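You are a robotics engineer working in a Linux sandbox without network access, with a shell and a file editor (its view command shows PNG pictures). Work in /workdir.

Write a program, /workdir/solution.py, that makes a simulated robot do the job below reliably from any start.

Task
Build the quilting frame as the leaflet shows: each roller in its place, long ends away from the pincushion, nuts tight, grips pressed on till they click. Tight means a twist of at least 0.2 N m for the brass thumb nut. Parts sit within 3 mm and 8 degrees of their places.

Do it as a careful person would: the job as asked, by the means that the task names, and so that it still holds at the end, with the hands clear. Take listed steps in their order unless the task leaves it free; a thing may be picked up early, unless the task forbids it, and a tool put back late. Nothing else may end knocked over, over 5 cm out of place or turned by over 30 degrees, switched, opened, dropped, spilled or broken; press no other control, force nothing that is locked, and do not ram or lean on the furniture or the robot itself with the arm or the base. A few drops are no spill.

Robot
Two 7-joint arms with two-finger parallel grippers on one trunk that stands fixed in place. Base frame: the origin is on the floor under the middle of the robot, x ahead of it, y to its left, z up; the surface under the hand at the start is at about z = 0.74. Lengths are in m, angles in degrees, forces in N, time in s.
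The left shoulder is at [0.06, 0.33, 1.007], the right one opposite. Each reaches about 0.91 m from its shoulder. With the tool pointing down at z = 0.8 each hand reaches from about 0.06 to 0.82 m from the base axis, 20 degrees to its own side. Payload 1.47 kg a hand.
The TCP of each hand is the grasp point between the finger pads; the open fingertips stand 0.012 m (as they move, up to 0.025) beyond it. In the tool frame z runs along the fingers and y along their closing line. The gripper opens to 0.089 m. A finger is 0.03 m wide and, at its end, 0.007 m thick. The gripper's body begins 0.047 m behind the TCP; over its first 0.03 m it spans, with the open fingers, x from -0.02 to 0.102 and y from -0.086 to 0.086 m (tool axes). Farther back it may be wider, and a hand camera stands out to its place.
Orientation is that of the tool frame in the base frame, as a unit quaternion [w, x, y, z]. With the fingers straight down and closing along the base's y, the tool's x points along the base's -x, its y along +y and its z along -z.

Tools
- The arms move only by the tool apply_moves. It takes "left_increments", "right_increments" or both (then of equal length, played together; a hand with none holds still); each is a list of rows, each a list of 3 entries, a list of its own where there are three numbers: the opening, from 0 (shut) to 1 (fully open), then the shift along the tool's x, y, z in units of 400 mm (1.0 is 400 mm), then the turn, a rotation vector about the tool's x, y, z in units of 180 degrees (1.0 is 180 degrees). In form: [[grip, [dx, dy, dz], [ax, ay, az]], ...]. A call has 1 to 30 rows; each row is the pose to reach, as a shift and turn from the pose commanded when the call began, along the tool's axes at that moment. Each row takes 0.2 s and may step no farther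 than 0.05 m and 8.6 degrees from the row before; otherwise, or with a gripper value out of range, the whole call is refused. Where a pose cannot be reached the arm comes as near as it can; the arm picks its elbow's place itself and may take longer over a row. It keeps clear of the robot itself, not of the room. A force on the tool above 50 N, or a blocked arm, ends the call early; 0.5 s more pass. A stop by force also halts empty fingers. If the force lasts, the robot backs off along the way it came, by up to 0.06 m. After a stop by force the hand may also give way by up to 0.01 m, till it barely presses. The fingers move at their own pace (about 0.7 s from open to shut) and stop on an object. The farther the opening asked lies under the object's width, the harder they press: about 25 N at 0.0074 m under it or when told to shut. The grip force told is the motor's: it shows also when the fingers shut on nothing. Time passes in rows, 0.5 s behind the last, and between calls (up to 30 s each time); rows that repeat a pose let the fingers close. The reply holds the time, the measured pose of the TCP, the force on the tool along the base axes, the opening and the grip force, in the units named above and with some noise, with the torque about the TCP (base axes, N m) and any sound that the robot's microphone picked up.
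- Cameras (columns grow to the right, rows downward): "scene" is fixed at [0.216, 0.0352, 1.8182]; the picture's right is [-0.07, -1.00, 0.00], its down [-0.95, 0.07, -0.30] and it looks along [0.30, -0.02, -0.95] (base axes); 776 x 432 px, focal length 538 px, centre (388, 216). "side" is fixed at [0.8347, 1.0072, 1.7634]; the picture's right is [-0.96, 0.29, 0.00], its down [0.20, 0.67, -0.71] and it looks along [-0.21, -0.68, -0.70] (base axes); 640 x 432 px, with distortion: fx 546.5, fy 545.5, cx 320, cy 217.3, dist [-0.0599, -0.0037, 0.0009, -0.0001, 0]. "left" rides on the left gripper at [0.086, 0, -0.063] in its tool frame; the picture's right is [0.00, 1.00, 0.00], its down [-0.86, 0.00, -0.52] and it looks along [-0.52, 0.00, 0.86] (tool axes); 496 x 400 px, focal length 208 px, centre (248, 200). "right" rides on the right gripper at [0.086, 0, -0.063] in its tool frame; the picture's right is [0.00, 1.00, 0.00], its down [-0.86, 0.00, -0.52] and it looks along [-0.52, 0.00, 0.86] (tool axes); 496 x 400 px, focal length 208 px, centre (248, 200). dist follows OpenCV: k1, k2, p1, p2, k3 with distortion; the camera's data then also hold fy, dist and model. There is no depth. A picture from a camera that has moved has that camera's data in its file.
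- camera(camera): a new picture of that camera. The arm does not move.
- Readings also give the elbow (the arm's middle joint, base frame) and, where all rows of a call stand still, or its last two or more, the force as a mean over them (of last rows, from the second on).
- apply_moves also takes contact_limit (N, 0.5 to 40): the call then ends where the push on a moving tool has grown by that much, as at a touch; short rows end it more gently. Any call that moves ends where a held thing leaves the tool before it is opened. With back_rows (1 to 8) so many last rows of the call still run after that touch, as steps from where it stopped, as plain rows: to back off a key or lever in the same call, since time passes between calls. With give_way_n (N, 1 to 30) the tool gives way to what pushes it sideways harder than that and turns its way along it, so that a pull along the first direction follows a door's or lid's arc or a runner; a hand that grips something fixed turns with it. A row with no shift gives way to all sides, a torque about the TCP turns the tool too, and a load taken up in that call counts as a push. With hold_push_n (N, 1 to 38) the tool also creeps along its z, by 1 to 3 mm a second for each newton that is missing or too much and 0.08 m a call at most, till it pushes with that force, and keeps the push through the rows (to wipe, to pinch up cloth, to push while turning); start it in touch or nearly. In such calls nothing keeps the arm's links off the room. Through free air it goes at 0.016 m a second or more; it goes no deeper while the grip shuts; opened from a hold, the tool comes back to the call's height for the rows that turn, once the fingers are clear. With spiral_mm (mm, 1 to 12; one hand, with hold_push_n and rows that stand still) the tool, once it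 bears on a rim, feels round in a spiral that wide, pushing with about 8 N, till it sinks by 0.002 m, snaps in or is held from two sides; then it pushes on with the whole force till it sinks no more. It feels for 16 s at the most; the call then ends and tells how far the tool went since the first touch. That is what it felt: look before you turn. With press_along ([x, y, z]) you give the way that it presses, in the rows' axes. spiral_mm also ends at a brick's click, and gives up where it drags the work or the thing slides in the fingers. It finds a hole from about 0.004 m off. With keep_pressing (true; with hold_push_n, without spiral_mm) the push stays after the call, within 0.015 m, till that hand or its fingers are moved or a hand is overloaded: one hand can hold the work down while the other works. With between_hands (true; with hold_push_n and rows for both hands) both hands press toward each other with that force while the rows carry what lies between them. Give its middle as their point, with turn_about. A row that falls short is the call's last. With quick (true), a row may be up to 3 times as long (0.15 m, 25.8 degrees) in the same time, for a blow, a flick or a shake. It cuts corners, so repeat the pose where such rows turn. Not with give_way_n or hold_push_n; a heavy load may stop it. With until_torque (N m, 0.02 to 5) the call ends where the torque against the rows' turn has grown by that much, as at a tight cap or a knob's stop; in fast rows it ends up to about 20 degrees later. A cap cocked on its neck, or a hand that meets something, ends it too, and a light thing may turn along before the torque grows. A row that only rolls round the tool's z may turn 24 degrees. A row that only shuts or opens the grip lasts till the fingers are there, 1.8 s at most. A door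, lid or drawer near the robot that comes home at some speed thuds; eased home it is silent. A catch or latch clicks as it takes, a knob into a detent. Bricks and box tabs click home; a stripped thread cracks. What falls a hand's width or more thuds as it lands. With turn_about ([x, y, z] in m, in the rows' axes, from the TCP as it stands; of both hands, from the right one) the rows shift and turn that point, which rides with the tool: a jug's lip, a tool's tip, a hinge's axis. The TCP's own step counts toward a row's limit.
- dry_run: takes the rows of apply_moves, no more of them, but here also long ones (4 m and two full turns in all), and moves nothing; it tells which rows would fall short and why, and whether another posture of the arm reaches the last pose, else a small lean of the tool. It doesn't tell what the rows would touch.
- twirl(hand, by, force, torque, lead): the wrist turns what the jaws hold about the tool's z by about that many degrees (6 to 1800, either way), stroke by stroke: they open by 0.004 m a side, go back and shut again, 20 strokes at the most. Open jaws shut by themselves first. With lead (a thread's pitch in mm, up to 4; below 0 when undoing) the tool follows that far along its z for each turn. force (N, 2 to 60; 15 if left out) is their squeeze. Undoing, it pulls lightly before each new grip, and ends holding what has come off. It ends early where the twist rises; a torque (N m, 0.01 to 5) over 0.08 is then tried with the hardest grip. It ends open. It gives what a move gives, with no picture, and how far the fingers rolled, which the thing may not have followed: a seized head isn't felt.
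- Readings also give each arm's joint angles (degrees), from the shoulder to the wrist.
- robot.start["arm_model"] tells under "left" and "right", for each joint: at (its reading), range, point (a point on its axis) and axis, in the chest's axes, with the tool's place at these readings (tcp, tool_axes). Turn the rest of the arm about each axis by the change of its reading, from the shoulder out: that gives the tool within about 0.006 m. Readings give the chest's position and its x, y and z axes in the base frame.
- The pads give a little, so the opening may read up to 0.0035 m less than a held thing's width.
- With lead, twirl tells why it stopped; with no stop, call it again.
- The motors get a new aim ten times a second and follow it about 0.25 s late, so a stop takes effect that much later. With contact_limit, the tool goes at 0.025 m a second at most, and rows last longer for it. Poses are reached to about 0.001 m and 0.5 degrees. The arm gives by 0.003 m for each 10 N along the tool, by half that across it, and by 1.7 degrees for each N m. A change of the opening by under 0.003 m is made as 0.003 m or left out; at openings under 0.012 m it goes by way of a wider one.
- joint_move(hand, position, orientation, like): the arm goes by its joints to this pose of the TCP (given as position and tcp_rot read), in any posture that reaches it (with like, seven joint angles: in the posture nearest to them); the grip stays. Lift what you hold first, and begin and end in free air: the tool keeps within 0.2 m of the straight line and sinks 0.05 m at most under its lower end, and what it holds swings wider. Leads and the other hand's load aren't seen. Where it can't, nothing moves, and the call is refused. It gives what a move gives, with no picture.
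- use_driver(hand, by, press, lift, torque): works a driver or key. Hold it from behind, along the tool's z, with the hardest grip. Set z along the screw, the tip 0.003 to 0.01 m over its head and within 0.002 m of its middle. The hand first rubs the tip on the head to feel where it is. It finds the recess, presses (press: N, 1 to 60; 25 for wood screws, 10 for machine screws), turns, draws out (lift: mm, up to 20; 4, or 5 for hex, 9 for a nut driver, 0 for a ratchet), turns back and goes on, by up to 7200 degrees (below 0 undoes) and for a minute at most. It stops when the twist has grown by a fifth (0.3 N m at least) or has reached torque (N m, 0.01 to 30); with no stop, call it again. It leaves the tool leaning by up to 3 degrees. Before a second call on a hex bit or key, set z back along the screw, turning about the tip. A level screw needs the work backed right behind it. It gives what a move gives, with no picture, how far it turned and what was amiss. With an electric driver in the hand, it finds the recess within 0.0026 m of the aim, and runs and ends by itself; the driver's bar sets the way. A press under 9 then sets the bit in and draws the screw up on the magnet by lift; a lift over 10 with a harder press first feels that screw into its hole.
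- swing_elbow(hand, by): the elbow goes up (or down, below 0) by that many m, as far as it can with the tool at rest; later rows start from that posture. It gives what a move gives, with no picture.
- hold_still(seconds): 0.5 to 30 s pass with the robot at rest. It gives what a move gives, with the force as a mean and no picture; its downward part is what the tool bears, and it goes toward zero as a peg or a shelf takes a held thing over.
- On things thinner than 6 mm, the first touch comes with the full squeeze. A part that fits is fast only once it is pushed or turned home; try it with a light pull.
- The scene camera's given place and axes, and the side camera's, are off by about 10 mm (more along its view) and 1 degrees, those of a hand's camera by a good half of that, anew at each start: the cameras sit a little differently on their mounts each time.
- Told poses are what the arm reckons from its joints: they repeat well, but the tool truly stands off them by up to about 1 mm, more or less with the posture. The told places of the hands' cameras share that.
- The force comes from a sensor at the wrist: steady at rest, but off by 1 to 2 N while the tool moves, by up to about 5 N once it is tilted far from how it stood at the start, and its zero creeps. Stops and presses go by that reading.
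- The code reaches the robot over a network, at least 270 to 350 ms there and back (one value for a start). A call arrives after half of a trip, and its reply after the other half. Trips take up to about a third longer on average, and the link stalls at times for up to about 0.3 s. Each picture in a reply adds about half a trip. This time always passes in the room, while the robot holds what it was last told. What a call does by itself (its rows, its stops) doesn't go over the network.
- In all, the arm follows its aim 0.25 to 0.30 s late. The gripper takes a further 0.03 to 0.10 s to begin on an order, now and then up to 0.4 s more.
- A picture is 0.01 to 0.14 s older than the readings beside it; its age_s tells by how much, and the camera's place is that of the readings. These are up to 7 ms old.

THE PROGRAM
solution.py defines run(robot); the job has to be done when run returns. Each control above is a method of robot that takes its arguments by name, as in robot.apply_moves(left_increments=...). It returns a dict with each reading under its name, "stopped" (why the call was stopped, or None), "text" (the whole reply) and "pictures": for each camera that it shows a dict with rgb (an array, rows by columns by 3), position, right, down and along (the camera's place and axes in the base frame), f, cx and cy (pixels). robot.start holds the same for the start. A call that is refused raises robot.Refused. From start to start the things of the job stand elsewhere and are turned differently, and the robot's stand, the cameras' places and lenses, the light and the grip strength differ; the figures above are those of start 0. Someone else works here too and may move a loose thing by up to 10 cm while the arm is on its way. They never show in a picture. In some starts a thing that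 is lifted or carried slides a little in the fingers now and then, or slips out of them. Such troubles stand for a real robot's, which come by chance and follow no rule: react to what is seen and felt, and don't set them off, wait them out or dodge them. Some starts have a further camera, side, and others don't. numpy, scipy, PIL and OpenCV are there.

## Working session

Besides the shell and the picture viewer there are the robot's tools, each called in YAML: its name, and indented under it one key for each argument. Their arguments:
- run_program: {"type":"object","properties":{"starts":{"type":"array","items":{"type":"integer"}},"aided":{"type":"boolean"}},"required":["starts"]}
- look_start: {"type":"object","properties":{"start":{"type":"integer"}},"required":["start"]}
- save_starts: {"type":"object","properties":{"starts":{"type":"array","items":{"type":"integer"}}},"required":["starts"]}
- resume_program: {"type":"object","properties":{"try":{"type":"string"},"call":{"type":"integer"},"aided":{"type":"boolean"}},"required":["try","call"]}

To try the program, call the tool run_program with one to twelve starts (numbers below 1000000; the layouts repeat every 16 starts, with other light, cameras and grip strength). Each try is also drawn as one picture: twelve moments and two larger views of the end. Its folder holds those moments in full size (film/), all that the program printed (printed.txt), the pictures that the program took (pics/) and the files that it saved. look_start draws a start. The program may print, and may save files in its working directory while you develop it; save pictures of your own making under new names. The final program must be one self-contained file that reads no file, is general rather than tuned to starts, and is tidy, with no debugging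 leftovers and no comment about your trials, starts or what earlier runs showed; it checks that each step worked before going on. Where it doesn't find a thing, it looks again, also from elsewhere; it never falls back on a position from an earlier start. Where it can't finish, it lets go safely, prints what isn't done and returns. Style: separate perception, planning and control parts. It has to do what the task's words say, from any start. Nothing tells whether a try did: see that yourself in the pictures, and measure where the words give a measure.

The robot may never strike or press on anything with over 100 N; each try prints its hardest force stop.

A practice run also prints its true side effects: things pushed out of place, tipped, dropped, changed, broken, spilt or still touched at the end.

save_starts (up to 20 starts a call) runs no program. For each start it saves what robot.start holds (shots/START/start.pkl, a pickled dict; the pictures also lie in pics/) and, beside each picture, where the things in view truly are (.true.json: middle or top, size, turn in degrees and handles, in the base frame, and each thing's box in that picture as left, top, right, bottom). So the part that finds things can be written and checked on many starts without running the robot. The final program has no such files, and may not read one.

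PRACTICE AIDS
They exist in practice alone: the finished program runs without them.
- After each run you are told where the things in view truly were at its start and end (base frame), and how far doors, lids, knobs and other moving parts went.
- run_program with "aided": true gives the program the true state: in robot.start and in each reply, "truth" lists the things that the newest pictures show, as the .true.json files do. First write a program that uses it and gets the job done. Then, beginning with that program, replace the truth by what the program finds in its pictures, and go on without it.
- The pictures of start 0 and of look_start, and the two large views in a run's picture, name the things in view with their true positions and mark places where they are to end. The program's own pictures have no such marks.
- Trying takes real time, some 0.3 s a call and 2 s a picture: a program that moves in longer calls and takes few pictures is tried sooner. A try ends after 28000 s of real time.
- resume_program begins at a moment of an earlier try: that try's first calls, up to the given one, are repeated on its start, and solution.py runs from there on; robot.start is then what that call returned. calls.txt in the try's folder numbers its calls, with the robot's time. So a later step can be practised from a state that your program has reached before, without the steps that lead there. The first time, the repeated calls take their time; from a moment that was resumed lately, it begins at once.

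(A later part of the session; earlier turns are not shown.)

```bash
cd /workdir; sed -n 271,510p src/6_planning.py; cat src/7_arm.py
```

```text
    return sorted(groups.values(), key=lambda group: min(visit.cost for visit in group))


def held_at(kind, hold):
    """How far along a part the fingers are."""
    return carry(inverse(hold), tip_length(kind.width) * Z)[0]


def possible_places(room, kind, hold, goal):
    """Ways to put a held part at a goal. A long part goes on the frame only when held near its middle."""
    tools = [pose @ inverse(hold) for pose in equivalents(kind, goal.pose)]
    tools = [tool for tool in tools if -26 < tilt_of(tool) < 82]
    if not tools or (goal.seat and abs(held_at(kind, hold)) > 0.05):
        return []
    opening = kind.width + 0.006
    return [Visit(tool, narrow + 100 * raised + (tilt_of(tool) / 40) ** 2, opening, hold, raised)
            for tool, raised, narrow in zip(tools, *room.squeeze(tools, opening)) if raised <= goal.drop]


def plan_handover(room, arm, held, bound):
    """Where to hold out a fallen part so that the other hand can take it the right way up, or None."""
    (kind, frame), other, best = held.kind.fallen, arm.other, None
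    in_hand, at = held.pose @ frame, held_at(held.kind, held.pose)
    own_hand = KDTree(carry(inverse(in_hand), hand_points(held.kind.width + 0.02)))
    takings = [biting(kind, np.eye(4), 0, toward, at + side * 0.055) for side in (1, -1) for toward in (0, 180) if side * at < 0.01]
    takings = [taking for taking in takings if own_hand.query(carry(taking, hand_points(HANDOVER_OPENING)), distance_upper_bound=0.01)[0].min() > 0.008]
    for (x, z), lean, yaw in itertools.product(((0.45, 1.0), (0.51, 1.02)), (45, 90), (0, 180)):
        pose = make_pose((x, 0, z), turn(X, lean * arm.kinematics.outward) @ turn(Z, yaw))
        tool = pose @ inverse(in_hand)
        cost, joints = room.posture(arm, tool) if tool[2, 2] < 0.1 and tool[1, 2] * arm.kinematics.outward < 0 else (IMPOSSIBLE, None)
        for taking in takings if cost < bound else ():
            near_cost, near = room.posture(other, pose @ taking)
            above = pose @ taking @ make_pose(-HANDOVER_STAND_OFF * Z)
            far_cost, far = room.posture(other, above, near, 40)
            if cost + max(near_cost, far_cost) < bound:
                bound = cost + max(near_cost, far_cost)
                onward = Visit(pose @ taking, bound, HANDOVER_OPENING, inverse(taking), 0, above, far)
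                best = Visit(tool, bound, held.kind.width + 0.02, held.pose, 0, tool, joints, onward)
    return best


def needs_righting(kind, goal):
    return bool(kind.fallen and goal.seat)


def plan_place(room, arm, held, goal, bound=40):
    if needs_righting(held.kind, goal):
        return plan_handover(room, arm, held, bound)
    return reachable(room, arm, held.kind, possible_places(room, held.kind, held.pose, goal), bound)


def plan_transfer(room, arms, part, goal, keep=None, picks=None):
    """The best way for one of the arms to take a part and put it at a goal, or None."""
    best, bound = None, 60
    for group in possible_picks(room, part) if picks is None else picks:
        if min(visit.cost for visit in group) + 1 > bound:
            break
        placeable = needs_righting(part.kind, goal) or possible_places(room, part.kind, group[0].hold, goal)
        for arm in arms if placeable else ():
            pick = reachable(room, arm, part.kind, group, bound - 0.5, keep)
            place = pick and plan_place(room, arm, Part(part.kind, pick.hold), goal, bound - pick.cost)
            if place:
                bound = pick.cost + place.cost
                best = Transfer(arm, part, goal, pick, place, bound)
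    return best


def free_spots(room, kind, rest, near):
    """Poses on the mat, well apart and the nearest to a point first, where a part can be set down."""
    scene, points, spots = room.scene, np.float32(part_points(kind)), []
    for x, y, yaw in itertools.product(np.arange(-0.13, 0.14, 0.02), np.arange(-0.38, 0.39, 0.02), np.arange(0, max(rest.period, 1), 90)):
        pose = make_pose(ORIGIN, scene.mat[:3, :3] @ turn(Z, yaw) @ rest.rotation)
        offsets = carry(pose, points - kind.middle)
        pose[:3, 3] = carry(scene.mat, (x, y, 0)) * (1, 1, 0) + (MAT - offsets[:, 2].min()) * Z - pose[:3, :3] @ kind.middle
        spots.append((norm(pose[:2, 3] - near[:2]), pose))
    chosen = []
    for _, pose in sorted(spots, key=lambda spot: spot[0]):
        placed = carry(pose, points[::3])
        if any(gap(pose, other)[0] < 0.05 and gap(pose, other)[1] < 20 for other in chosen) or not scene.over_mat(placed, -0.012).all():
            continue
        if room.heights[room.grid.cells(np.r_[placed, placed + 0.008 * pose[:3, 1], placed - 0.008 * pose[:3, 1]])][:, -1].max() < MAT + 0.003:
            chosen.append(pose)
            yield pose


def spots_for(room, kind, y, count):
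    """Free spots near the mat's front edge, for the usual way of lying first."""
    near = carry(room.scene.mat, (-0.1, 0, 0)) * (1, 0, 1) + y * Y
    for rest in [rest for rest in kind.rests if not rest.lift][:1 if kind.long else 2]:
        yield from (Goal(pose) for pose in itertools.islice(free_spots(room, kind, rest, near), count))


def plan_relay(room, arms, part, goal):
    """A way to get a part to a free spot from which it can go on to its goal, or None."""
    picks, found = possible_picks(room, part), []
    for spot in spots_for(room, part.kind, goal.pose[1, 3] / 3, 10) if picks else ():
        transfer = plan_transfer(room, arms, part, spot, picks=picks)
        onward = transfer and plan_transfer(room, arms, Part(part.kind, spot.pose), goal)
        if onward:
            found.append(replace(transfer, cost=transfer.cost + onward.cost + 3))
        if len(found) == 3:
            break
    return min(found, key=lambda transfer: transfer.cost, default=None)


def plan_clearing(scene, arms, part):
    """A way to move a neighbour away that keeps the hands from a part, or None."""
    def distance(other):
        return norm(other.middle() - part.middle())

    for other in sorted((other for other in scene.loose if other is not part and distance(other) < 0.13), key=distance):
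        room = Room(scene, other)
        if possible_picks(Room(scene, part, other), part):
            spots = (spot for spot in spots_for(room, other.kind, scene.mat[1, 3], 14) if gap(spot.pose, part.pose)[0] > 0.14)
            for transfer in filter(None, (plan_transfer(room, arms, other, spot) for spot in spots)):
                return transfer
    return None


def plan_next(scene, arms, seats):
    """The next transfer toward filling some seats, or None. Parts from the left go to seats on the left, and go first."""
    options = []
    for kind in dict.fromkeys(seat.kind for seat in seats):
        parts = sorted((part for part in scene.loose if part.kind.upright is kind), key=lambda part: -part.middle()[1])
        goals = sorted((seat_goal(scene, seat) for seat in seats if seat.kind is kind), key=lambda goal: -goal.pose[1, 3])
        for (i, part), (j, goal) in itertools.product(enumerate(parts), enumerate(goals)):
            misses = sum(norm(miss[:3, 3] - part.middle()) < 0.04 for miss in scene.misses)
            options.append((misses + (i != j) / 2, part, goal))
    options = [option[1:] for option in sorted(options, key=lambda option: option[0])]
    best = None
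    for planner, count, good_enough in ((plan_transfer, 8, 9), (plan_relay, 3, 18)):
        for part, goal in options[:count]:
            if best is None or best.cost > good_enough:
                transfer = planner(Room(scene, part), arms, part, goal)
                best = transfer if transfer and (best is None or transfer.cost < best.cost) else best
    return best or next(filter(None, (plan_clearing(scene, arms, part) for part in dict(options))), None)


def aligned(tool, held, target):
    """The tool's pose, turned as little as can be, with the held part at a target."""
    axis = 0 if held.kind.long else 2
    now, wanted = tool[:3, :3] @ held.pose[:3, axis], target[:3, axis]
    rotation = shortest_turn(now, wanted * np.sign(now @ wanted)) @ tool[:3, :3]
    return make_pose(carry(target, held.kind.middle) - rotation @ carry(held.pose, held.kind.middle), rotation)


def first_look(tool, held, way):
    """A pose over a seat, with the part just higher than the studs and so far aside that it does not hide them."""
    if held.kind is GRIPS:
        aside = 0.03 * way
    elif held.kind in (CHEEKS, BARS):
        aside = 0.017 * tool[:3, 1]
    else:
        aside = -0.022 * unit(np.cross(tool[:3, 1], -Z)) * (held.kind in (LEGS, NUTS))
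    lowest = carry(tool, np.r_[carry(held.pose, part_points(held.kind)), hand_points(held.kind.width)])[:, 2].min()
    return shifted(tool, aside + (MAT + STUD_TOP + 0.008 - lowest) * Z)


def plan_home(room, arm):
    """A posture out of the other arm's way."""
    poses = [make_pose((0.33, y * arm.kinematics.outward, 1.08), tool_rotation(0, 10)) for y in (0.42, 0.38, 0.34, 0.30, 0.26)]
    postures = [room.posture(arm, pose) for pose in poses if room.free_space(pose[:3, 3]) > 0.17]
    return min(((cost + 0.3 * k, joints) for k, (cost, joints) in enumerate(postures)), key=lambda option: option[0])[1]


def plan_look(room, arm, point, toward, height):
    """The cost, the pose and the posture with which a hand camera sees a point from a height above it."""
    options = []
    for swing, tilt in itertools.product((0, 25, -25, 50, -50, 80, -80), (31, 20, 10, 0)):
        rotation = tool_rotation(toward + swing, tilt)
        sight = rotation @ TOLD_MOUNT[:3, 2]
        pose = make_pose(point + sight * height / sight[2] - rotation @ TOLD_MOUNT[:3, 3], rotation)
        cost, joints = room.posture(arm, pose, arm.joints, 150)
        blocked = room.lifts([pose], hand_points(FULL_OPENING))[0, -1] > -0.02
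        options.append((cost + abs(swing) / 40 + (31 - tilt) / 15 + IMPOSSIBLE * blocked, pose, joints))
    return min(options, key=lambda option: option[0])


@dataclass
class Strokes:
    """An arm, the lean of its fingers, and the headings between which it turns a nut."""
    arm: object
    tilt: float
    first: float
    last: float
    middle: float
    joints: np.ndarray  # at the middle heading


def plan_strokes(room, arms, nut):
    """The strokes with the widest arc, or None."""
    best, best_merit = None, 25
    headings = np.arange(-180, 180, 8)
    for tilt in (0, 15, 30, 40):
        tools = [stroke_pose(nut, toward, tilt) for toward in headings]
        raised, narrow = room.squeeze(tools, STROKE_OPENING)
        for arm in arms:
            postures = [room.posture(arm, tool) if up < 0.001 else (IMPOSSIBLE, None) for tool, up in zip(tools, raised)]
            seed = int(np.argmin([cost for cost, _ in postures] + narrow))
            if postures[seed][0] > 6:
                continue
            ends = []
            for way in (1, -1):
                k, joints = 0, postures[seed][1]
                while abs(k) < 21 and raised[(seed + k + way) % len(tools)] < 0.001:
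                    cost, onward = room.posture(arm, tools[(seed + k + way) % len(tools)], joints, 12)
                    if cost > 6:
                        break
                    k, joints = k + way, onward
                ends.append(headings[seed] + 8 * k)
            first = min(ends[0], max(headings[seed] + LONGEST_STROKE / 2, ends[1] + LONGEST_STROKE))
            ends = first, max(ends[1], first - LONGEST_STROKE)
            merit = (ends[0] - ends[1]) * (1 - tilt / 200) * (1.0 if arm.side == "left" else 0.85)
            if merit > best_merit:
                best, best_merit = Strokes(arm, tilt, *ends, headings[seed], postures[seed][1]), merit
        if best_merit > 110:
            break
    return best


def stroke_pose(nut, toward, tilt):
    """The tool's pose on a nut, with the lowest corner of the pads just above the nut's foot."""
    rotation = tool_rotation(toward, tilt)
    tool = make_pose(nut + NUTS.bite * Z, rotation) @ make_pose((0.008 * min(1, tilt / 25), 0, -tip_length(NUTS.width)))
    corner = carry(tool, (-0.016, 0, tip_length(NUTS.width)))
    return shifted(tool, rotation[:, 2] * (nut[2] + 0.0025 - corner[2]) / rotation[2, 2])


def plan_backstop(room, arm, roller):
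    """The pose and posture in which shut fingers stand a little way behind a roller's short end."""
    options, along = [], roller[:3, 0]
    for lean, half in itertools.product((0, 10, -10, 20, -20, 30, -30), (180, 0)):
        rotation = turn(along, lean) @ tool_rotation(heading(along) + half)
        tip = carry(roller, (-SHORT_END - 0.016 - 0.012, 0, 0)) + 0.007 * rotation[:, 2]
        tool = make_pose(tip - tip_length(0) * rotation[:, 2], rotation)
        raised, narrow = room.squeeze([tool], 0)
        if raised[0] < 0.001:
            options.append(Visit(tool, narrow[0] + (lean / 15) ** 2 + (half == 0), 0, make_pose(-0.05 * Z)))
    return reachable(room, arm, NUTS, options, 30)


# ======================================================================================
# Control
# ======================================================================================

class Setback(Exception):
    """A step did not work; it may be tried again."""
    gravity = 1  # how much of the patience with a step it uses up


class Refusal(Setback):
    """The robot would not make a move."""


class Slip(Setback):
    """A part has left the hand at a point."""

    def __init__(self, message, point):
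        super().__init__(message)
        self.point = point


class FrameLost(Setback):
    """The frame does not show where it was."""


class Impasse(Setback):
    """No part for a step can be found and taken."""
    gravity = 4


class Arm:
    """Moves one arm and keeps its latest readings."""

    def __init__(self, robot, side):
        self.robot, self.side = robot, side
        self.kinematics = Kinematics(robot.start, side)
        self.mount = TOLD_MOUNT
        self.asked_opening = FULL_OPENING
        self.held = None  # the part in the hand, with its pose in the tool's frame
        self.other = None
        self.engaged = False  # whether it has to stay where it is while the other arm works
        self.refused = []  # postures that the robot would not go to
        self.read(robot.start)
        self.home = self.joints

    def read(self, reply):
        def own(name):
            return np.array(reply[f"{self.side}_{name}"])

        self.pose = make_pose(own("position"), Rotation.from_quat(np.roll(own("tcp_rot"), -1)).as_matrix())
        self.joints, self.opening = own("joint angles"), float(own("opening"))
        self.force, self.torque = own("ft_force"), own("torque")
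        self.heard = " ".join(line for line in reply["text"].splitlines() if line.startswith("heard"))

    def call(self, control, **arguments):
        """Runs a control of the robot and tells why it was stopped, if it was."""
        try:
            reply = getattr(self.robot, control)(**arguments)
        except self.robot.Refused as refusal:
            raise Refusal(f"the {self.side} arm refused a move: {refusal}") from refusal
        self.read(reply)
        if reply["stopped"]:
            self.other.read(reply)
        if self.held and self.opening < self.held.kind.width - 0.007:
            lost, self.held = self.held, None
            raise Slip(f"the {lost.kind.name} slipped out of the {self.side} hand", carry(self.pose, lost.middle()))
        return reply["stopped"]

    def load_points(self):
        return carry(self.held.pose, part_points(self.held.kind)) if self.held else np.zeros((0, 3))

    def row(self, pose, opening):
        step = inverse(self.pose) @ pose
        return [float(np.clip(opening / FULL_OPENING, 0, 1)), (step[:3, 3] / 0.4).tolist(), (turn_vector(step[:3, :3]) / 180).tolist()]

    def send(self, poses, **options):
        return self.call("apply_moves", **{f"{self.side}_increments": [self.row(pose, self.asked_opening) for pose in poses]}, **options)

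    def play(self, poses, opening=None, **options):
        """Plays one row for each pose. Tells whether it ended at a touch or a twist; any other stop is a setback."""
        self.asked_opening = self.asked_opening if opening is None else opening
        for k in range(0, len(poses), 30):
            start, rows = self.pose, poses[k:k + 30]
            stopped = self.send(rows, **options)
            if stopped and "row's line" in stopped:
                self.pose = nearest_on_way([start] + rows, self.pose[:3, 3])
            if stopped and "contact_limit" not in options and not ("until_torque" in options and "torque" in stopped):
                raise Setback(f"the {self.side} arm was {stopped}")
            if stopped:
                return True
            if gap(self.pose, rows[-1])[0] > 0.012:
                raise Setback(f"the {self.side} arm fell short")
            self.pose = rows[-1]
        return False

    def move(self, *targets, step=0.025, wait=0, **options):
        """Goes straight from pose to pose, by a step a row at most, and then waits for so many rows."""
        poses = []
        for start, target in zip((self.pose,) + targets, targets):
            distance, angle = gap(start, target)
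            count = max(1, int(np.ceil(max(distance / step, angle / 7))))
            poses += [between(start, target, (k + 1) / count) for k in range(count)]
        return self.play(poses + poses[-1:] * wait, **options)

    def shift(self, by, **options):
        return self.move(shifted(self.pose, by), **options)

    def set_opening(self, opening):
        self.play([self.pose] * 2, opening)

    def press(self, way, force):
        """Pushes against a way with a force and takes the push back again. Tells whether something clicked."""
        idle = self.force
        self.send([self.pose] * 15, hold_push_n=force, press_along=(self.pose[:3, :3].T @ -way).tolist())
        clicked = "snap" in self.heard or "click" in self.heard
        for _ in range(6):
            push = (self.force - idle) @ way
            if push > 2:
                self.send([shifted(self.pose, 0.0007 * push * share * way) for share in (0.33, 0.67, 1, 1)])
        return clicked

    def let_go(self, way=Z):
        """Opens a little and draws back."""
        self.held = None
        self.set_opening(self.opening + 0.006)
        self.shift(0.03 * way, step=0.01, wait=2)

    def loosen(self):
        """Opens the fingers a little if they squeeze something that is not theirs to carry."""
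        if not self.held and self.opening > self.asked_opening + 0.003:
            self.set_opening(self.opening + 0.008)

    def rise(self):
        """Goes straight up till the hand and its load can pass over everything."""
        above = travel_pose(self.pose, self.load_points())
        if above[2, 3] > self.pose[2, 3] + 0.002:
            self.move(shifted(self.pose, min(0.008, above[2, 3] - self.pose[2, 3]) * Z), above)

    def joint_move(self, joints, pose):
        quaternion = np.roll(Rotation.from_matrix(pose[:3, :3]).as_quat(), 1)
        return self.call("joint_move", hand=self.side, position=pose[:3, 3].tolist(), orientation=quaternion.tolist(), like=joints.tolist())

    def swing_to(self, joints, pose=None, halvings=2):
        """Goes to a posture by the joints, in shorter swings if need be, and back again if something is in the way."""
        before = self.joints, self.pose
        pose = self.kinematics.forward(joints) if pose is None else pose
        try:
            stopped = self.joint_move(joints, pose)
        except Refusal:
            if not halvings:
                raise
            self.swing_to((self.joints + joints) / 2, None, halvings - 1)
            return self.swing_to(joints, pose, halvings - 1)
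        if stopped:
            self.joint_move(*before)
        if stopped or gap(self.pose, pose)[0] > 0.012:
            raise Setback(f"the {self.side} arm did not arrive: {stopped}")
        self.pose = pose

    def picture(self):
        return self.robot.camera(camera=self.side)["pictures"][self.side]

    def look(self):
        view = View(self.picture(), self.mount, self.opening, self.side)
        self.pose = view.tool
        return view
```

```bash
cd /workdir; sed -n 1,300p src/8_job.py
```

```text
class Crew:
    """Both arms, and how they get about without touching anything."""

    def __init__(self, robot, scene):
        self.scene = scene
        self.arms = left, right = Arm(robot, "left"), Arm(robot, "right")
        left.other, right.other = right, left

    def swing(self, arm, joints, pose=None):
        arm.rise()
        if not arm.held and arm.asked_opening < FULL_OPENING:
            arm.set_opening(FULL_OPENING)
        route = Room(self.scene).route(arm, joints)
        if route is None:
            raise Setback(f"the {arm.side} arm has no clear way")
        for via in route[:-1]:
            arm.swing_to(via)
        arm.swing_to(joints, pose)

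    def go_home(self, arm):
        if np.abs(arm.joints - arm.home).max() > 8:
            self.swing(arm, arm.home)

    def travel(self, arm, pose, joints):
        if not arm.other.engaged:
            self.go_home(arm.other)
        with contextlib.suppress(Refusal):
            return self.swing(arm, joints, pose)
        try:
            self.go_home(arm)
            self.swing(arm, joints, pose)
        except Refusal:
            arm.refused.append(joints)
            raise

    def look_at(self, point, toward=0, height=0.25, arms=None):
        """Brings the arm that gets there best over a point, and gives that arm."""
        room = Room(self.scene)
        plans = {arm: plan_look(room, arm, point, toward, height) for arm in arms or self.arms}
        arm = min(plans, key=lambda arm: plans[arm][0])
        if plans[arm][0] >= IMPOSSIBLE:
            raise Setback("no camera gets over a place")
        self.travel(arm, *plans[arm][1:])
        return arm

    def come_clear(self):
        """Frees the hands from whatever they were at, and lifts them."""
        for arm in self.arms:
            arm.engaged = False
            arm.loosen()
            arm.rise()


class Scout:
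    """Takes the hand cameras to where things can be seen."""

    def __init__(self, robot, crew):
        self.crew, self.scene = crew, crew.scene
        self.pictures = {arm: [robot.start["pictures"][arm.side]] for arm in crew.arms}
        self.angles = itertools.cycle((0, 50, -50, 20, 85, -25, -85))  # headings to look from

    def calibrated_views(self):
        for arm, pictures in self.pictures.items():
            arm.mount = calibrate_mount(pictures)
        return [View(picture, arm.mount, FULL_OPENING, arm.side) for arm, pictures in self.pictures.items() for picture in pictures[1:]]

    def first_picture(self, arm, pose):
        """Takes a picture from high up. The right elbow, which may be near a wall, is drawn in before the hand turns."""
        drawn_in = [make_pose(pose[:3, 3] + (0.04, 0.04, 0), arm.pose[:3, :3])] if arm.side == "right" else []
        for target in drawn_in + [pose]:
            with contextlib.suppress(Setback):
                arm.swing_to(first_posture(arm, target), target)
        self.pictures[arm].append(arm.picture())

    def survey(self):
        """Finds how the cameras sit, then the mat, the base and the loose parts."""
        scene, (left, right) = self.scene, self.crew.arms
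        for ahead, height, tilt in ((0.42, 1.05, 31), (0.46, 1.14, 31), (0.40, 1.12, 20), (0.48, 1.08, 38)):
            for arm, y in ((left, 0.28), (right, -0.20)):
                self.first_picture(arm, make_pose((ahead, y, height), tool_rotation(0, tilt)))
            views = self.calibrated_views()
            if scene.find_mat(views) and scene.find_base(views):
                break
        else:
            raise Setback("the mat and the base are not to be seen")
        for arm in (right, left):
            arm.home = plan_home(Room(scene), arm)
        for arm, y in ((left, 0.33), (left, 0.12), (right, -0.10), (right, -0.31)):
            with contextlib.suppress(Setback):
                self.pictures[arm].append(self.crew.look_at(carry(scene.mat, (-0.15, y, 0)), arms=[arm]).picture())
        views = self.calibrated_views()
        scene.find_mat(views)
        scene.find_base(views)
        scene.find_parts(views)

    def search(self, kinds, everywhere):
        """Looks where a part was last seen, or all over the table, till no part of these kinds is missing."""
        scene, views = self.scene, []
        start = scene.mat[:3, 3] if scene.last_seen is None else scene.last_seen
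        spots = [carry(scene.mat, (x, y, 0)) for x in (-0.15, 0.04) for y in (0.38, 0.13, -0.13, -0.38)]
        spots = sorted(spots, key=lambda spot: norm(spot - start)) * everywhere
        for point in [start] * 2 * (scene.last_seen is not None) + spots:
            if all(scene.missing(kind) <= 0 for kind in kinds):
                break
            with contextlib.suppress(Setback):
                views = [self.crew.look_at(point * (1, 1, 0) + MAT * Z, next(self.angles)).look()] + views[:2]
                scene.track_frame(views[0])
                scene.forget_moved(views[0])
                scene.find_parts(views)
                if CHEEKS in kinds and scene.missing(CHEEKS) > 0:
                    scene.find_by_outline(views[0], CHEEKS)
        scene.last_seen = None

    def find_frame(self):
        """Makes sure of where the frame stands, from high up."""
        scene, views = self.scene, []
        for y, toward in ((0, 0), (0.1, 30), (-0.1, -30)):
            views.append(self.crew.look_at(scene.base[:3, 3] + (-0.06, y, 0), toward, 0.36).look())
            if scene.track_frame(views[-1]) or scene.find_base(views):
                return
        raise Setback("the base is not to be seen")

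    def inspect(self, seat, allowed):
        """How far short of its seat a part is at the least, as seen from up to three sides; None if it is not there."""
        heights = []
        for toward in (0, 70, -70):
            with contextlib.suppress(Setback):
                point = carry(self.scene.base, seat.pose[:3, 3])
                view = self.crew.look_at(point - turn(Z, toward) @ X * 0.05, toward, 0.17).look()
                self.scene.track_frame(view)
                height = self.scene.height_over_seat(view, seat)
                heights += [] if height is None else [height]
            if heights and min(heights) <= allowed:
                break
        return min(heights, default=None)


class Porter:
    """Takes parts from the table and sets them down on it."""

    def __init__(self, crew):
        self.crew, self.scene = crew, crew.scene

    def sight_part(self, transfer):
        """Looks at a part from far and from near, and gives the transfer as it has to be for what was seen."""
        scene, arm, part, pick = self.scene, transfer.arm, transfer.part, transfer.pick
        self.crew.travel(arm, pick.above, pick.joints)
        far = arm.look()
        scene.forget_moved(far)
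        scene.find_parts([far])
        if part not in scene.loose:
            raise Setback(f"a {part.kind.name} is not where it was")
        clearance = Room(scene).lifts([pick.tool], hand_points(FULL_OPENING))[0, -1] + 0.012
        arm.move(shifted(pick.tool, np.clip(clearance, 0.045, pick.above[2, 3] - pick.tool[2, 3]) * Z), wait=2)
        others = [other for other in scene.loose if other is not part]
        seen = Examination(scene, [arm.look(), far], part.kind.upright, part.middle(), others).best(heading(part.pose[:3, 0]), part)
        if seen is None or seen.score < STILL_THERE:
            scene.loose.remove(part)
            raise Setback(f"a {part.kind.name} is not where it was")
        part.kind, part.pose = seen.kind, seen.pose
        transfer = plan_transfer(Room(scene, part), [arm], part, transfer.goal, keep=pick.tool)
        if transfer is None or np.any(np.greater(gap(transfer.pick.tool, pick.tool), (0.025, 25))):
            raise Setback(f"a {part.kind.name} lies otherwise than it seemed")
        return transfer

    @staticmethod
    def close_on(arm, kind, opening):
        """Shuts the fingers, and opens them again if what they find is not as wide as the part."""
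        arm.set_opening(0)
        found = abs(arm.opening - kind.width + 0.001) < 0.004
        if not found:
            arm.set_opening(max(opening, arm.opening + 0.006))
        return found

    def grasp(self, transfer):
        """Comes down round a part and closes on it. A touch does no harm if the pads are deep enough by then."""
        arm, part, pick = transfer.arm, transfer.part, transfer.pick
        arm.move(make_pose((*pick.tool[:2, 3], arm.pose[2, 3]), pick.tool[:3, :3]), opening=pick.opening, wait=2)
        if arm.move(pick.tool, step=0.005, contact_limit=4):
            if arm.pose[2, 3] - pick.tool[2, 3] > max(0.003, part.kind.depth - pick.raised - 0.001):
                raise Setback(f"the hand met something over a {part.kind.name}")
            arm.shift(0.001 * Z)
        hold = inverse(arm.pose) @ pick.tool @ pick.hold
        hold[1, 3] = 0
        self.scene.loose.remove(part)
        if not self.close_on(arm, part.kind, pick.opening):
            raise Setback(f"the hand did not close on a {part.kind.name}")
        arm.held = Part(part.kind, hold)

    def take(self, transfer):
        """Takes a part and lifts it. Gives the visit with which it is to be put at its goal."""
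        arm, self.scene.last_seen = transfer.arm, transfer.part.middle()
        try:
            transfer = self.sight_part(transfer)
            self.grasp(transfer)
        except Setback:
            self.scene.misses.append(transfer.pick.tool)
            raise
        arm.move(shifted(arm.pose, 0.008 * Z), *plan_lift(Room(self.scene), arm.pose, arm.load_points(), arm.opening))
        return transfer.place

    def set_down(self, arm, goal, place):
        """Puts the held part on a free spot of the mat."""
        kind = arm.held.kind
        self.crew.travel(arm, place.above, place.joints)
        view = arm.look()
        arm.held.pose = held_pose(view, arm.held)
        self.scene.forget_moved(view, arm.held)
        tool = aligned(arm.pose, arm.held, goal.pose)
        arm.move(shifted(tool, 0.05 * Z))
        if arm.move(shifted(tool, (place.raised - 0.001) * Z), step=0.005, contact_limit=3) and arm.pose[2, 3] > tool[2, 3] + 0.008:
            self.scene.misses.append(tool)
            raise Setback(f"the spot for a {kind.name} is not free")
        self.scene.loose.append(Part(kind, goal.pose))
        arm.let_go()

    def put_away(self, arm):
        """Sets the held part down on a free spot that is easy to get at."""
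        room = Room(self.scene)
        plans = ((goal, plan_place(room, arm, arm.held, goal)) for goal in spots_for(room, arm.held.kind, arm.pose[1, 3], 16))
        plans = list(itertools.islice((plan for plan in plans if plan[1]), 4))
        if not plans:
            raise Setback(f"there is no free spot for a {arm.held.kind.name}")
        self.set_down(arm, *min(plans, key=lambda plan: plan[1].cost))

    def hand_over(self, arm, giving):
        """Holds a fallen part out to the other hand, which takes it the right way up and sets it down."""
        other, taking, (kind, frame) = arm.other, giving.onward, arm.held.kind.fallen
        self.crew.travel(arm, giving.tool, giving.joints)
        arm.engaged = True
        self.crew.travel(other, taking.above, taking.joints)
        arm.held.pose = held_pose(arm.look(), arm.held)
        pose = arm.pose @ arm.held.pose @ frame
        tool = shifted(taking.tool, carry(pose, (held_at(kind, taking.hold), 0, 0)) - carry(taking.tool @ taking.hold, (held_at(kind, taking.hold), 0, 0)))
        other.move(tool @ make_pose(-0.04 * Z), opening=taking.opening)
        if other.move(tool, step=0.005, contact_limit=4) or not self.close_on(other, kind, taking.opening):
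            other.move(taking.above)
            raise Setback(f"the {kind.name} was not handed over")
        other.held, arm.held, arm.engaged = Part(kind, inverse(other.pose) @ pose), None, False
        arm.set_opening(giving.opening)
        arm.shift(-HANDOVER_STAND_OFF * arm.pose[:3, 2])
        self.put_away(other)


def search_pattern(pitch, stretch, count):
    """Offsets on a square grid, the likeliest first. The aim is less sure, by a stretch, along the line of sight."""
    offsets = pitch * np.array(list(itertools.product(range(-5, 6), repeat=2)))
    return offsets[np.argsort(((offsets / (stretch, 1)) ** 2).sum(1), kind="stable")[:count]]


class Fitter:
    """Puts held parts on the frame."""

    def __init__(self, crew, scout):
        self.crew, self.scout, self.scene = crew, scout, crew.scene

    def aim(self, arm, seat):
        """Sees the held part and its seat in one picture, and gives the tool's pose with the part on the seat."""
        view = arm.look()
        arm.held.pose = held_pose(view, arm.held)
        hiding = [(seat.kind.shape, view.tool @ arm.held.pose)]
        if not self.scene.track_frame(view, hiding):
            raise FrameLost("the base is not where it was")
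        return aligned(arm.pose, arm.held, self.scene.locate(view, seat, hiding))

    @staticmethod
    def feel_in(arm, tool, way, entry, depth, pattern):
        """Taps round the aim till the part goes on by a depth, and gives the aim that worked."""
        across = unit(np.cross(np.cross(way, tool[:3, 1]), way))
        along, level = np.cross(way, across), entry
        for a, b in pattern:
            aim = shifted(tool, a * along + b * across)
            back = shifted(arm.pose, (level + 0.0025 - (arm.pose[:3, 3] - tool[:3, 3]) @ way) * way)
            inward = [shifted(aim, d * way) for d in np.arange(level + 0.0025, entry - depth - 0.0014, -0.0015)]
            if not arm.play([back, inward[0]] + inward, contact_limit=2.5):
                return aim
            reached = (arm.pose[:3, 3] - tool[:3, 3]) @ way
            if reached < entry - depth + 0.002:
                return aim
            level = max(reached, entry - 0.002)
        arm.shift(0.015 * way, step=0.005)
        raise Setback(f"the {arm.held.kind.name} does not go on")

    @staticmethod
    def slide_home(arm, tool):
        """Lowers a part that has gone on; where it binds, the hand gives way to the side."""
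        for limit in (4, 5, 7, 10):
            free = arm.force
            if not arm.move(tool, step=0.005, contact_limit=limit) or arm.pose[2, 3] - tool[2, 3] < 0.003:
                return
            tool = shifted(tool, np.clip(0.0005 * (arm.force - free), -0.0015, 0.0015) * (1, 1, 0))
        raise Setback(f"the {arm.held.kind.name} binds")

    def lower_on(self, arm, seat, tool):
        """Puts a part on from above and lets it go."""
        kind = seat.kind
        arm.move(make_pose((*tool[:2, 3], arm.pose[2, 3]), tool[:3, :3]), step=0.01)
        if kind in ROLLERS + (PINCUSHION,):
```

```bash
cd /workdir; sed -n 301,580p src/8_job.py
```

```text
            if arm.move(shifted(tool, (seat.entry + 0.016) * Z), step=0.005, wait=2, contact_limit=4):
                raise Setback(f"the {kind.name} met something on its way down")
            tool = self.aim(arm, seat)
        arm.move(shifted(tool, (seat.entry + 0.005) * Z), step=0.005, contact_limit=3)
        if kind in ROLLERS:
            tool = self.feel_in(arm, tool, Z, seat.entry, seat.entry - 0.001, search_pattern(0.0015, 2, 21))
        elif kind is PINCUSHION:
            tool = self.feel_in(arm, tool, Z, seat.entry, seat.entry - 0.002, search_pattern(0.0025, 1.5, 13))
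        else:
            tool = self.feel_in(arm, tool, Z, seat.entry, 0.007, search_pattern(0.0012, 1.8, 33))
        raised = Room(self.scene).squeeze([tool], kind.width + 0.006)[0][0]
        self.slide_home(arm, shifted(tool, (seat.drop if kind is NUTS else min(raised, seat.drop)) * Z))
        arm.let_go()

    @contextlib.contextmanager
    def backed(self, arm, seat, way):
        """Has the other hand stand behind the short end of the roller that a grip goes on."""
        other, arm.engaged = arm.other, True
        backstop = plan_backstop(Room(self.scene), other, self.scene.base @ make_pose((ROLLER_X, seat.pose[1, 3], AXLE_Z)))
        if backstop is None:
            raise Setback("no hand can back the roller")
        self.crew.travel(other, backstop.above, backstop.joints)
        other.set_opening(0)
        other.move(shifted(backstop.tool, 0.03 * Z))
        try:
            if other.move(backstop.tool, step=0.005, contact_limit=4):
                raise Setback("the hand met something behind the roller")
            if not other.shift(0.022 * way, step=0.0015, contact_limit=2):
                raise Setback("the hand did not find the roller's short end")
            yield
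        finally:
            arm.engaged = False
            other.shift(-0.012 * way, step=0.005)
            other.rise()

    def press_on(self, arm, seat, tool, way):
        """Presses a grip on its axle till it clicks, and lets it go."""
        with self.backed(arm, seat, way):
            ready = shifted(tool, (seat.entry + 0.018) * way)
            arm.move(make_pose((*ready[:2, 3], arm.pose[2, 3]), ready[:3, :3]))
            if arm.move(ready, step=0.005, wait=2, contact_limit=4):
                raise Setback("the grip met something on its way down")
            tool = self.aim(arm, seat)
            arm.move(shifted(tool, (seat.entry + 0.005) * way), step=0.005, contact_limit=3)
            self.feel_in(arm, tool, way, seat.entry, 0.007, search_pattern(0.0014, 1.5, 37))
            try:
                if not any(arm.press(way, force) for force in (22, 28, 33)):
                    print("A grip was pressed on without a click being heard.")
            finally:
                arm.let_go(way)

    def plan(self, arm, seat):
        place = plan_place(Room(self.scene), arm, arm.held, seat_goal(self.scene, seat))
        if place is None:
            raise Setback(f"the {seat.kind.name} cannot be put on as it is held")
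        return place

    def bring(self, arm, seat, place, way):
        """Takes the held part over its seat and aims. If either has shifted, the hand comes to it anew."""
        for _ in range(3):
            self.crew.travel(arm, place.above, place.joints)
            arm.move(first_look(place.tool, arm.held, way), step=0.005, wait=3, contact_limit=4)
            try:
                tool = self.aim(arm, seat)
                if np.all(np.less(gap(tool, place.tool), (0.02, 8))):
                    return tool
            except FrameLost:
                self.scout.find_frame()
            place = self.plan(arm, seat)
        raise Setback(f"the {seat.kind.name} does not line up with its seat")

    def check(self, arm, seat):
        """Sees that a part is on its seat. One that hangs above it counts as loose again."""
        scene, allowed = self.scene, 0.015 if seat.kind is NUTS else 0.005
        view = arm.look()
        scene.track_frame(view, [(seat.kind.shape, scene.base @ seat.pose)])
        height = scene.height_over_seat(view, seat)
        if height is None or height > allowed:
            height = self.scout.inspect(seat, allowed)
        if height is None:
            scene.last_seen = carry(scene.base, seat.pose[:3, 3])
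            raise Setback(f"the {seat.kind.name} is not on its seat")
        if height > allowed and seat.kind is not GRIPS:
            scene.loose.append(Part(seat.kind, shifted(scene.base @ seat.pose, height * Z)))
            raise Setback(f"the {seat.kind.name} hangs above its seat")
        scene.filled.append(seat)

    def fit(self, arm, seat, place):
        """Puts the held part on its seat, with a fresh look and plan after a setback, and checks that it is there."""
        for _ in range(2):
            way = self.scene.base[:3, :3] @ seat.pose[:3, 2]
            tool = self.bring(arm, seat, place, way)
            try:
                self.press_on(arm, seat, tool, way) if seat.kind is GRIPS else self.lower_on(arm, seat, tool)
            except Setback as setback:
                print(f"Setback: {setback}.")
                self.crew.come_clear()
            if not arm.held:
                return self.check(arm, seat)
            place = self.plan(arm, seat)
        raise Setback(f"the {seat.kind.name} has to be taken anew")


class NutRunner:
    """Runs a nut down its stud, stroke by stroke, till it bears the twist that is asked for."""
    PITCH, TIGHT, MOST_TURNS = 0.001, 0.22, 9

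    def __init__(self, crew, seat):
        self.crew, self.scene, self.seat = crew, crew.scene, seat
        self.nut = self.seat_point() + NUT_START * Z
        self.strokes = plan_strokes(Room(self.scene, seat), crew.arms, self.seat_point())
        if self.strokes is None:
            raise Setback("no hand can turn a nut")
        self.arm, self.toward = self.strokes.arm, self.strokes.middle

    def seat_point(self):
        return carry(self.scene.base, self.seat.pose[:3, 3])

    def pose(self, toward, rise=0.0):
        return shifted(stroke_pose(self.nut, toward, self.strokes.tilt), rise * Z)

    def swivel(self, end, opening, pause, rise=0.0, lead=0.0, **options):
        """Waits so many rows for the fingers, and then turns about the stud. Tells whether a twist ended the turn."""
        start, step = self.toward, 20 if self.strokes.tilt == 0 else 12
        headings = np.linspace(start, end, 2 + int(abs(end - start) / step))
        rows = [self.pose(toward, rise + lead * (toward - start) / 360) for toward in headings]
        stopped = self.arm.play(rows[:1] * pause + rows[1:], opening, quick=True, **options)
        self.toward = end + wrap(heading(np.cross(self.arm.pose[:3, 1], -Z)) - end)
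        return stopped

    def swivel_back(self, rise=0.0, height_spread=0.002):
        """Turns the open hand back to where a stroke begins, and sees the nut from both ends of the way."""
        self.swivel(self.toward, STROKE_OPENING, 3, rise)
        views = [self.arm.look()]
        self.swivel(self.strokes.first, STROKE_OPENING, 0, rise)
        self.arm.play([self.arm.pose] * 2)
        self.nut = locate_nut(views + [self.arm.look()], self.nut, height_spread)

    def approach(self):
        """Brings the open fingers down round the nut."""
        arm, strokes, rise = self.arm, self.strokes, 0.022
        above = travel_pose(self.pose(self.toward))
        cost, joints = Room(self.scene).posture(arm, above, strokes.joints, 30)
        self.crew.travel(arm, above, joints if cost < IMPOSSIBLE else strokes.joints)
        arm.move(self.pose(self.toward, rise), opening=STROKE_OPENING, wait=2)
        if not self.scene.track_frame(arm.look()):
            raise FrameLost("the base is not where it was")
        self.nut = self.seat_point() + NUT_START * Z
        self.swivel(max(strokes.last, strokes.first - 90), STROKE_OPENING, 0, rise)
        self.swivel_back(rise, 0.004)
        self.nut[2] = min(self.nut[2], self.seat_point()[2] + NUT_START)
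        arm.move(self.pose(self.toward, rise))
        if arm.move(self.pose(self.toward), step=0.005, contact_limit=4) and gap(arm.pose, self.pose(self.toward))[0] > 0.003:
            raise Setback("the hand met something at a nut")

    def run_down(self):
        """Turns till the twist ends a stroke with the nut down on the bar. Every few strokes it looks where the nut is."""
        first, last, lowest = self.strokes.first, self.strokes.last, self.seat_point()[2]
        for count in range(int(self.MOST_TURNS * 360 / (first - last))):
            twisted = self.swivel(last, 0, 3, lead=self.PITCH, until_torque=self.TIGHT)
            self.nut[2] = max(self.nut[2] - self.PITCH * (first - self.toward) / 360, lowest - 0.001)
            if count % 4 and not twisted:
                self.swivel(first, STROKE_OPENING, 2)
                continue
            self.swivel_back()
            if twisted and self.nut[2] < lowest + 0.0025:
                return
        raise Setback("a nut does not come tight")

    def run(self):
        """Does the nut up. A last stroke, in which the pads slip, gives it all the twist that they can."""
        self.approach()
        self.run_down()
        self.swivel(max(self.strokes.last, self.toward - 70), 0, 4)
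        self.swivel(self.toward, STROKE_OPENING, 4)
        self.arm.shift(0.03 * Z, step=0.01, wait=2)
        self.scene.track_frame(self.arm.look())


class Job:
    """Does the steps of the leaflet in their order."""

    def __init__(self, robot):
        self.scene, self.steps = Scene(), leaflet_steps()
        self.crew = Crew(robot, self.scene)
        self.scout = Scout(robot, self.crew)
        self.porter, self.fitter = Porter(self.crew), Fitter(self.crew, self.scout)
        self.tight = []  # the seats of the nuts that are done up

    def open_seats(self, seats):
        return [seat for seat in seats if seat not in self.scene.filled]

    def persist(self, action, done, patience):
        """Repeats an action till something is done, and tells whether it is."""
        setback = None
        while patience > 0 and not done():
            try:
                if setback:
                    self.recover(setback)
                setback = None
                action()
            except Setback as trouble:
                print(f"Setback: {trouble}.")
                setback, patience = trouble, patience - trouble.gravity
        return done()

    def recover(self, setback):
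        """Frees and empties the hands, and makes sure of what a setback has put in doubt."""
        if isinstance(setback, Slip):
            self.scene.last_seen = setback.point
        self.empty_hands()
        if isinstance(setback, FrameLost):
            self.scout.find_frame()

    def empty_hands(self):
        self.crew.come_clear()
        for arm in self.crew.arms:
            if arm.held:
                self.porter.put_away(arm)

    def next_transfer(self, seats):
        """Plans the next transfer, and looks for parts as far as it has to. What cannot be taken is looked at afresh."""
        scene, kinds = self.scene, {seat.kind for seat in seats}
        for everywhere in (False, True):
            self.scout.search(kinds, everywhere)
            transfer = plan_next(scene, self.crew.arms, seats)
            if transfer:
                return transfer
            scene.loose = [part for part in scene.loose if part.kind.upright not in kinds]
        raise Impasse(f"no {seats[0].kind.name} can be taken")

    def move_a_part(self, seats):
        """Takes one part to one of these seats, or to a spot from which it can get there."""
        transfer = self.next_transfer(self.open_seats(seats))
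        arm, goal, place = transfer.arm, transfer.goal, self.porter.take(transfer)
        if place.onward:
            self.porter.hand_over(arm, place)
        elif goal.seat:
            self.fitter.fit(arm, goal.seat, place)
        else:
            self.porter.set_down(arm, goal, place)

    def do_up(self, seat):
        NutRunner(self.crew, seat).run()
        self.tight.append(seat)

    def build(self):
        self.scout.survey()
        for seats in self.steps:
            if not self.persist(functools.partial(self.move_a_part, seats), lambda: not self.open_seats(seats), 10 + 2 * len(seats)):
                return
            for seat in seats if seats[0].kind is NUTS else ():
                if not self.persist(functools.partial(self.do_up, seat), lambda: seat in self.tight, 3):
                    self.crew.come_clear()

    def withdraw(self):
        """Lets go safely and takes the hands away."""
        if self.scene.base is not None:
            self.persist(self.empty_hands, lambda: not any(arm.held for arm in self.crew.arms), 3)
            for arm in self.crew.arms:
                with contextlib.suppress(Setback):
                    arm.loosen()
                    self.crew.go_home(arm)

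    def undone(self):
        seats = [seat for seats in self.steps for seat in seats]
        lacking = [f"a {seat.kind.name} is not on" for seat in self.open_seats(seats)]
        return lacking + ["a nut is not tight" for seat in seats if seat.kind is NUTS and seat not in self.tight]


def run(robot):
    job = Job(robot)
    try:
        job.build()
    except Setback as setback:
        print(f"The job cannot go on: {setback}.")
    finally:
        job.withdraw()
    print(f"Not done: {', '.join(job.undone())}." if job.undone() else "The frame is built.")
```

```bash
cd /workdir; cat dev/drill.py | head -120; grep EXP runs/020_start80000[03]/log.txt | cut -c1-220 | head -70
```

```text
_START = int(_os.getcwd().split('start')[-1]) if 'start' in _os.getcwd() else 0
def _drill(job):
    _JOB.append(job)
    rng = np.random.default_rng(_START)
    job.scout.survey()
    scene, arms = job.scene, job.crew.arms
    kinds = [CHEEKS, NUTS, ROLLERS[_START % 3], BARS, GRIPS, PINCUSHION, LEGS, CHEEKS, NUTS, ROLLERS[(_START + 1) % 3]]
    k0 = (_START // 16) % 7
    for kind in kinds[k0:] + kinds[:k0]:
        if _ROBOT[0].t > 1250: break
        seats = [s for ss in job.steps for s in ss if s.kind is kind]; st = {}
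        def drop():
            tr = job.next_transfer(seats); job.porter.take(tr); arm = tr.arm
            if arm.held.kind.upright is not kind: return job.porter.put_away(arm)
            axis = (arm.pose @ arm.held.pose)[:3, 0] if kind.long else turn(Z, rng.uniform(0, 360)) @ X
            angle = rng.choice([-1, 1]) * rng.uniform(25, 40) if kind in (CHEEKS, BARS) else rng.uniform(-30, 30)
            arm.move(shifted(turned(arm.pose, turn(axis, angle), carry(arm.pose, arm.held.middle())), 0.01 * Z), wait=2)
            scene.last_seen = carry(arm.pose, arm.held.middle()); arm.held = None
            st['others'] = [p.middle() for p in scene.loose if p.kind.upright is kind]
            log('DRILL DROP', kind.name, _mm(scene.last_seen), round(angle))
            arm.shift(unit((scene.base[:3, 3] - arm.pose[:3, 3]) * (1, 1, 0)) * rng.uniform(0.005, 0.05), step=0.012, opening=FULL_OPENING, wait=5)
        if not job.persist(drop, lambda: 'others' in st, 3): log('DRILL NO DROP', kind.name); job.empty_hands(); continue
        def target():
            mine = [p for p in scene.loose if p.kind.upright is kind and all(norm(p.middle() - m) > 0.012 for m in st['others'])]
            return mine[0] if mine else None
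        def recover():
            job.scout.search({kind}, False)
            if target() is None: job.scout.search({kind}, True)
            part = target()
            if part is None: raise Impasse('drill: not found')
            log(_save(), 'DRILL FOUND', _part(part), _truth(kind.name.split()[-1], part.middle()))
            room, goal = Room(scene, part), seat_goal(scene, seats[0])
            tr = plan_transfer(room, arms, part, goal) or plan_relay(room, arms, part, goal) or plan_clearing(scene, arms, part)
            if tr is None:
                scene.last_seen = part.middle(); scene.loose.remove(part); raise Impasse('drill: no plan')
            log(f"DRILL PLAN {_part(tr.part)} {'seat' if tr.goal.seat else 'RELAY'} {tr.arm.side} {_d(tr.pick)} > {_d(tr.place)}")
            place = job.porter.take(tr)
            if place.onward: job.porter.hand_over(tr.arm, place)
            elif tr.goal.seat:
                held_pose(tr.arm.look(), tr.arm.held); job.porter.put_away(tr.arm); st['ok'] = 1
            else:
                job.porter.set_down(tr.arm, tr.goal, place)
                if tr.part is not part and tr.part.kind.upright is kind: st['others'].append(scene.loose[-1].middle())
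        t0 = _ROBOT[0].t
        log('DRILL', 'OK' if job.persist(recover, lambda: 'ok' in st, 6) else 'FAILED', kind.name, round(_ROBOT[0].t - t0))
        with contextlib.suppress(Setback): job.empty_hands()
if _START >= 900000: Job.build = _drill

_EXP = []
def _nut_experiment(b):
    b.approach(); b.run_down()
    near = lambda: _truth('nut', b.nut + 0.0075 * Z)
    c = [t for t in _ROBOT[0].truth if 'nut' in t['name'] and norm(np.array(t['centre']) - b.nut) < 0.02]
    if not _EXP and b.strokes.tilt == 0 and c:
        _EXP.append(1); log('EXP start', near())
        for tq in (0.12, 0.22, 0.26, 0.30, 0.36, 0.5, 2):
            s = b.swivel(b.strokes.first - 70, 0, 4, until_torque=tq); went = b.strokes.first - b.toward; b.swivel(b.toward, STROKE_OPENING, 4); b.arm.look()
            log('EXP', tq, s, round(went), near()); b.swivel(b.strokes.first, STROKE_OPENING, 0)
        b.swivel(b.strokes.middle, STROKE_OPENING, 0)
        for tq in (0.25, 0.4):
            b.arm.call('twirl', hand=b.arm.side, by=90, torque=tq); b.arm.look(); log('EXP twirl', tq, near())
        b.arm.asked_opening = b.arm.opening
    else:
        b.swivel(max(b.strokes.last, b.toward - 70), 0, 4); b.swivel(b.toward, STROKE_OPENING, 4)
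    b.arm.shift(0.03 * Z, step=0.01, wait=2); b.scene.track_frame(b.arm.look())
if 800000 <= _START < 900000: NutRunner.run = _nut_experiment
runs/020_start800000/log.txt:EXP start  TRUTH-mine [-0.2, -1.2, -0.5] tilt 0 yaw -180.0
runs/020_start800000/log.txt:EXP 0.12 False 70  TRUTH-mine [-0.2, -1.2, -0.5] tilt 0 yaw 178.0
runs/020_start800000/log.txt:EXP 0.22 True 17  TRUTH-mine [-0.2, -1.2, -0.5] tilt 0 yaw 178.0
runs/020_start800000/log.txt:EXP 0.26 True 18  TRUTH-mine [-0.2, -1.2, -0.5] tilt 0 yaw 178.0
runs/020_start800000/log.txt:EXP 0.3 False 70  TRUTH-mine [-0.2, -1.2, -0.5] tilt 0 yaw 177.0
runs/020_start800000/log.txt:EXP 0.36 False 70  TRUTH-mine [-1.2, -1.2, -0.5] tilt 0 yaw 177.0
runs/020_start800000/log.txt:EXP 0.5 False 70  TRUTH-mine [-1.2, -1.2, -0.5] tilt 0 yaw 177.0
runs/020_start800000/log.txt:EXP 2 False 70  TRUTH-mine [-1.2, -1.2, -0.5] tilt 0 yaw 177.0
runs/020_start800000/log.txt:EXP twirl 0.25  TRUTH-mine [-0.2, -1.2, -0.5] tilt 0 yaw 177.0
runs/020_start800000/log.txt:EXP twirl 0.4  TRUTH-mine [-0.2, -1.2, -0.5] tilt 0 yaw 175.0
runs/020_start800003/log.txt:EXP start  TRUTH-mine [-0.9, -0.5, -0.3] tilt 0 yaw -114.0
runs/020_start800003/log.txt:EXP 0.12 True 1  TRUTH-mine [-0.9, -0.5, -0.3] tilt 0 yaw -114.0
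runs/020_start800003/log.txt:EXP 0.22 True 23  TRUTH-mine [-0.9, -0.5, -0.3] tilt 0 yaw -117.0
runs/020_start800003/log.txt:EXP 0.26 True 25  TRUTH-mine [-0.9, -0.5, -0.3] tilt 0 yaw -117.0
runs/020_start800003/log.txt:EXP 0.3 True 36  TRUTH-mine [-0.9, -0.5, -0.3] tilt 0 yaw -130.0
runs/020_start800003/log.txt:EXP 0.36 False 70  TRUTH-mine [-0.9, -0.5, -0.3] tilt 0 yaw -134.0
runs/020_start800003/log.txt:EXP 0.5 False 70  TRUTH-mine [-0.9, -0.5, -0.3] tilt 0 yaw -139.0
runs/020_start800003/log.txt:EXP 2 False 70  TRUTH-mine [-0.9, -0.5, -0.3] tilt 0 yaw -143.0
runs/020_start800003/log.txt:EXP twirl 0.25  TRUTH-mine [-0.9, -0.5, -0.3] tilt 0 yaw -144.0
runs/020_start800003/log.txt:EXP twirl 0.4  TRUTH-mine [-0.9, -0.5, -0.3] tilt 0 yaw -144.0
```

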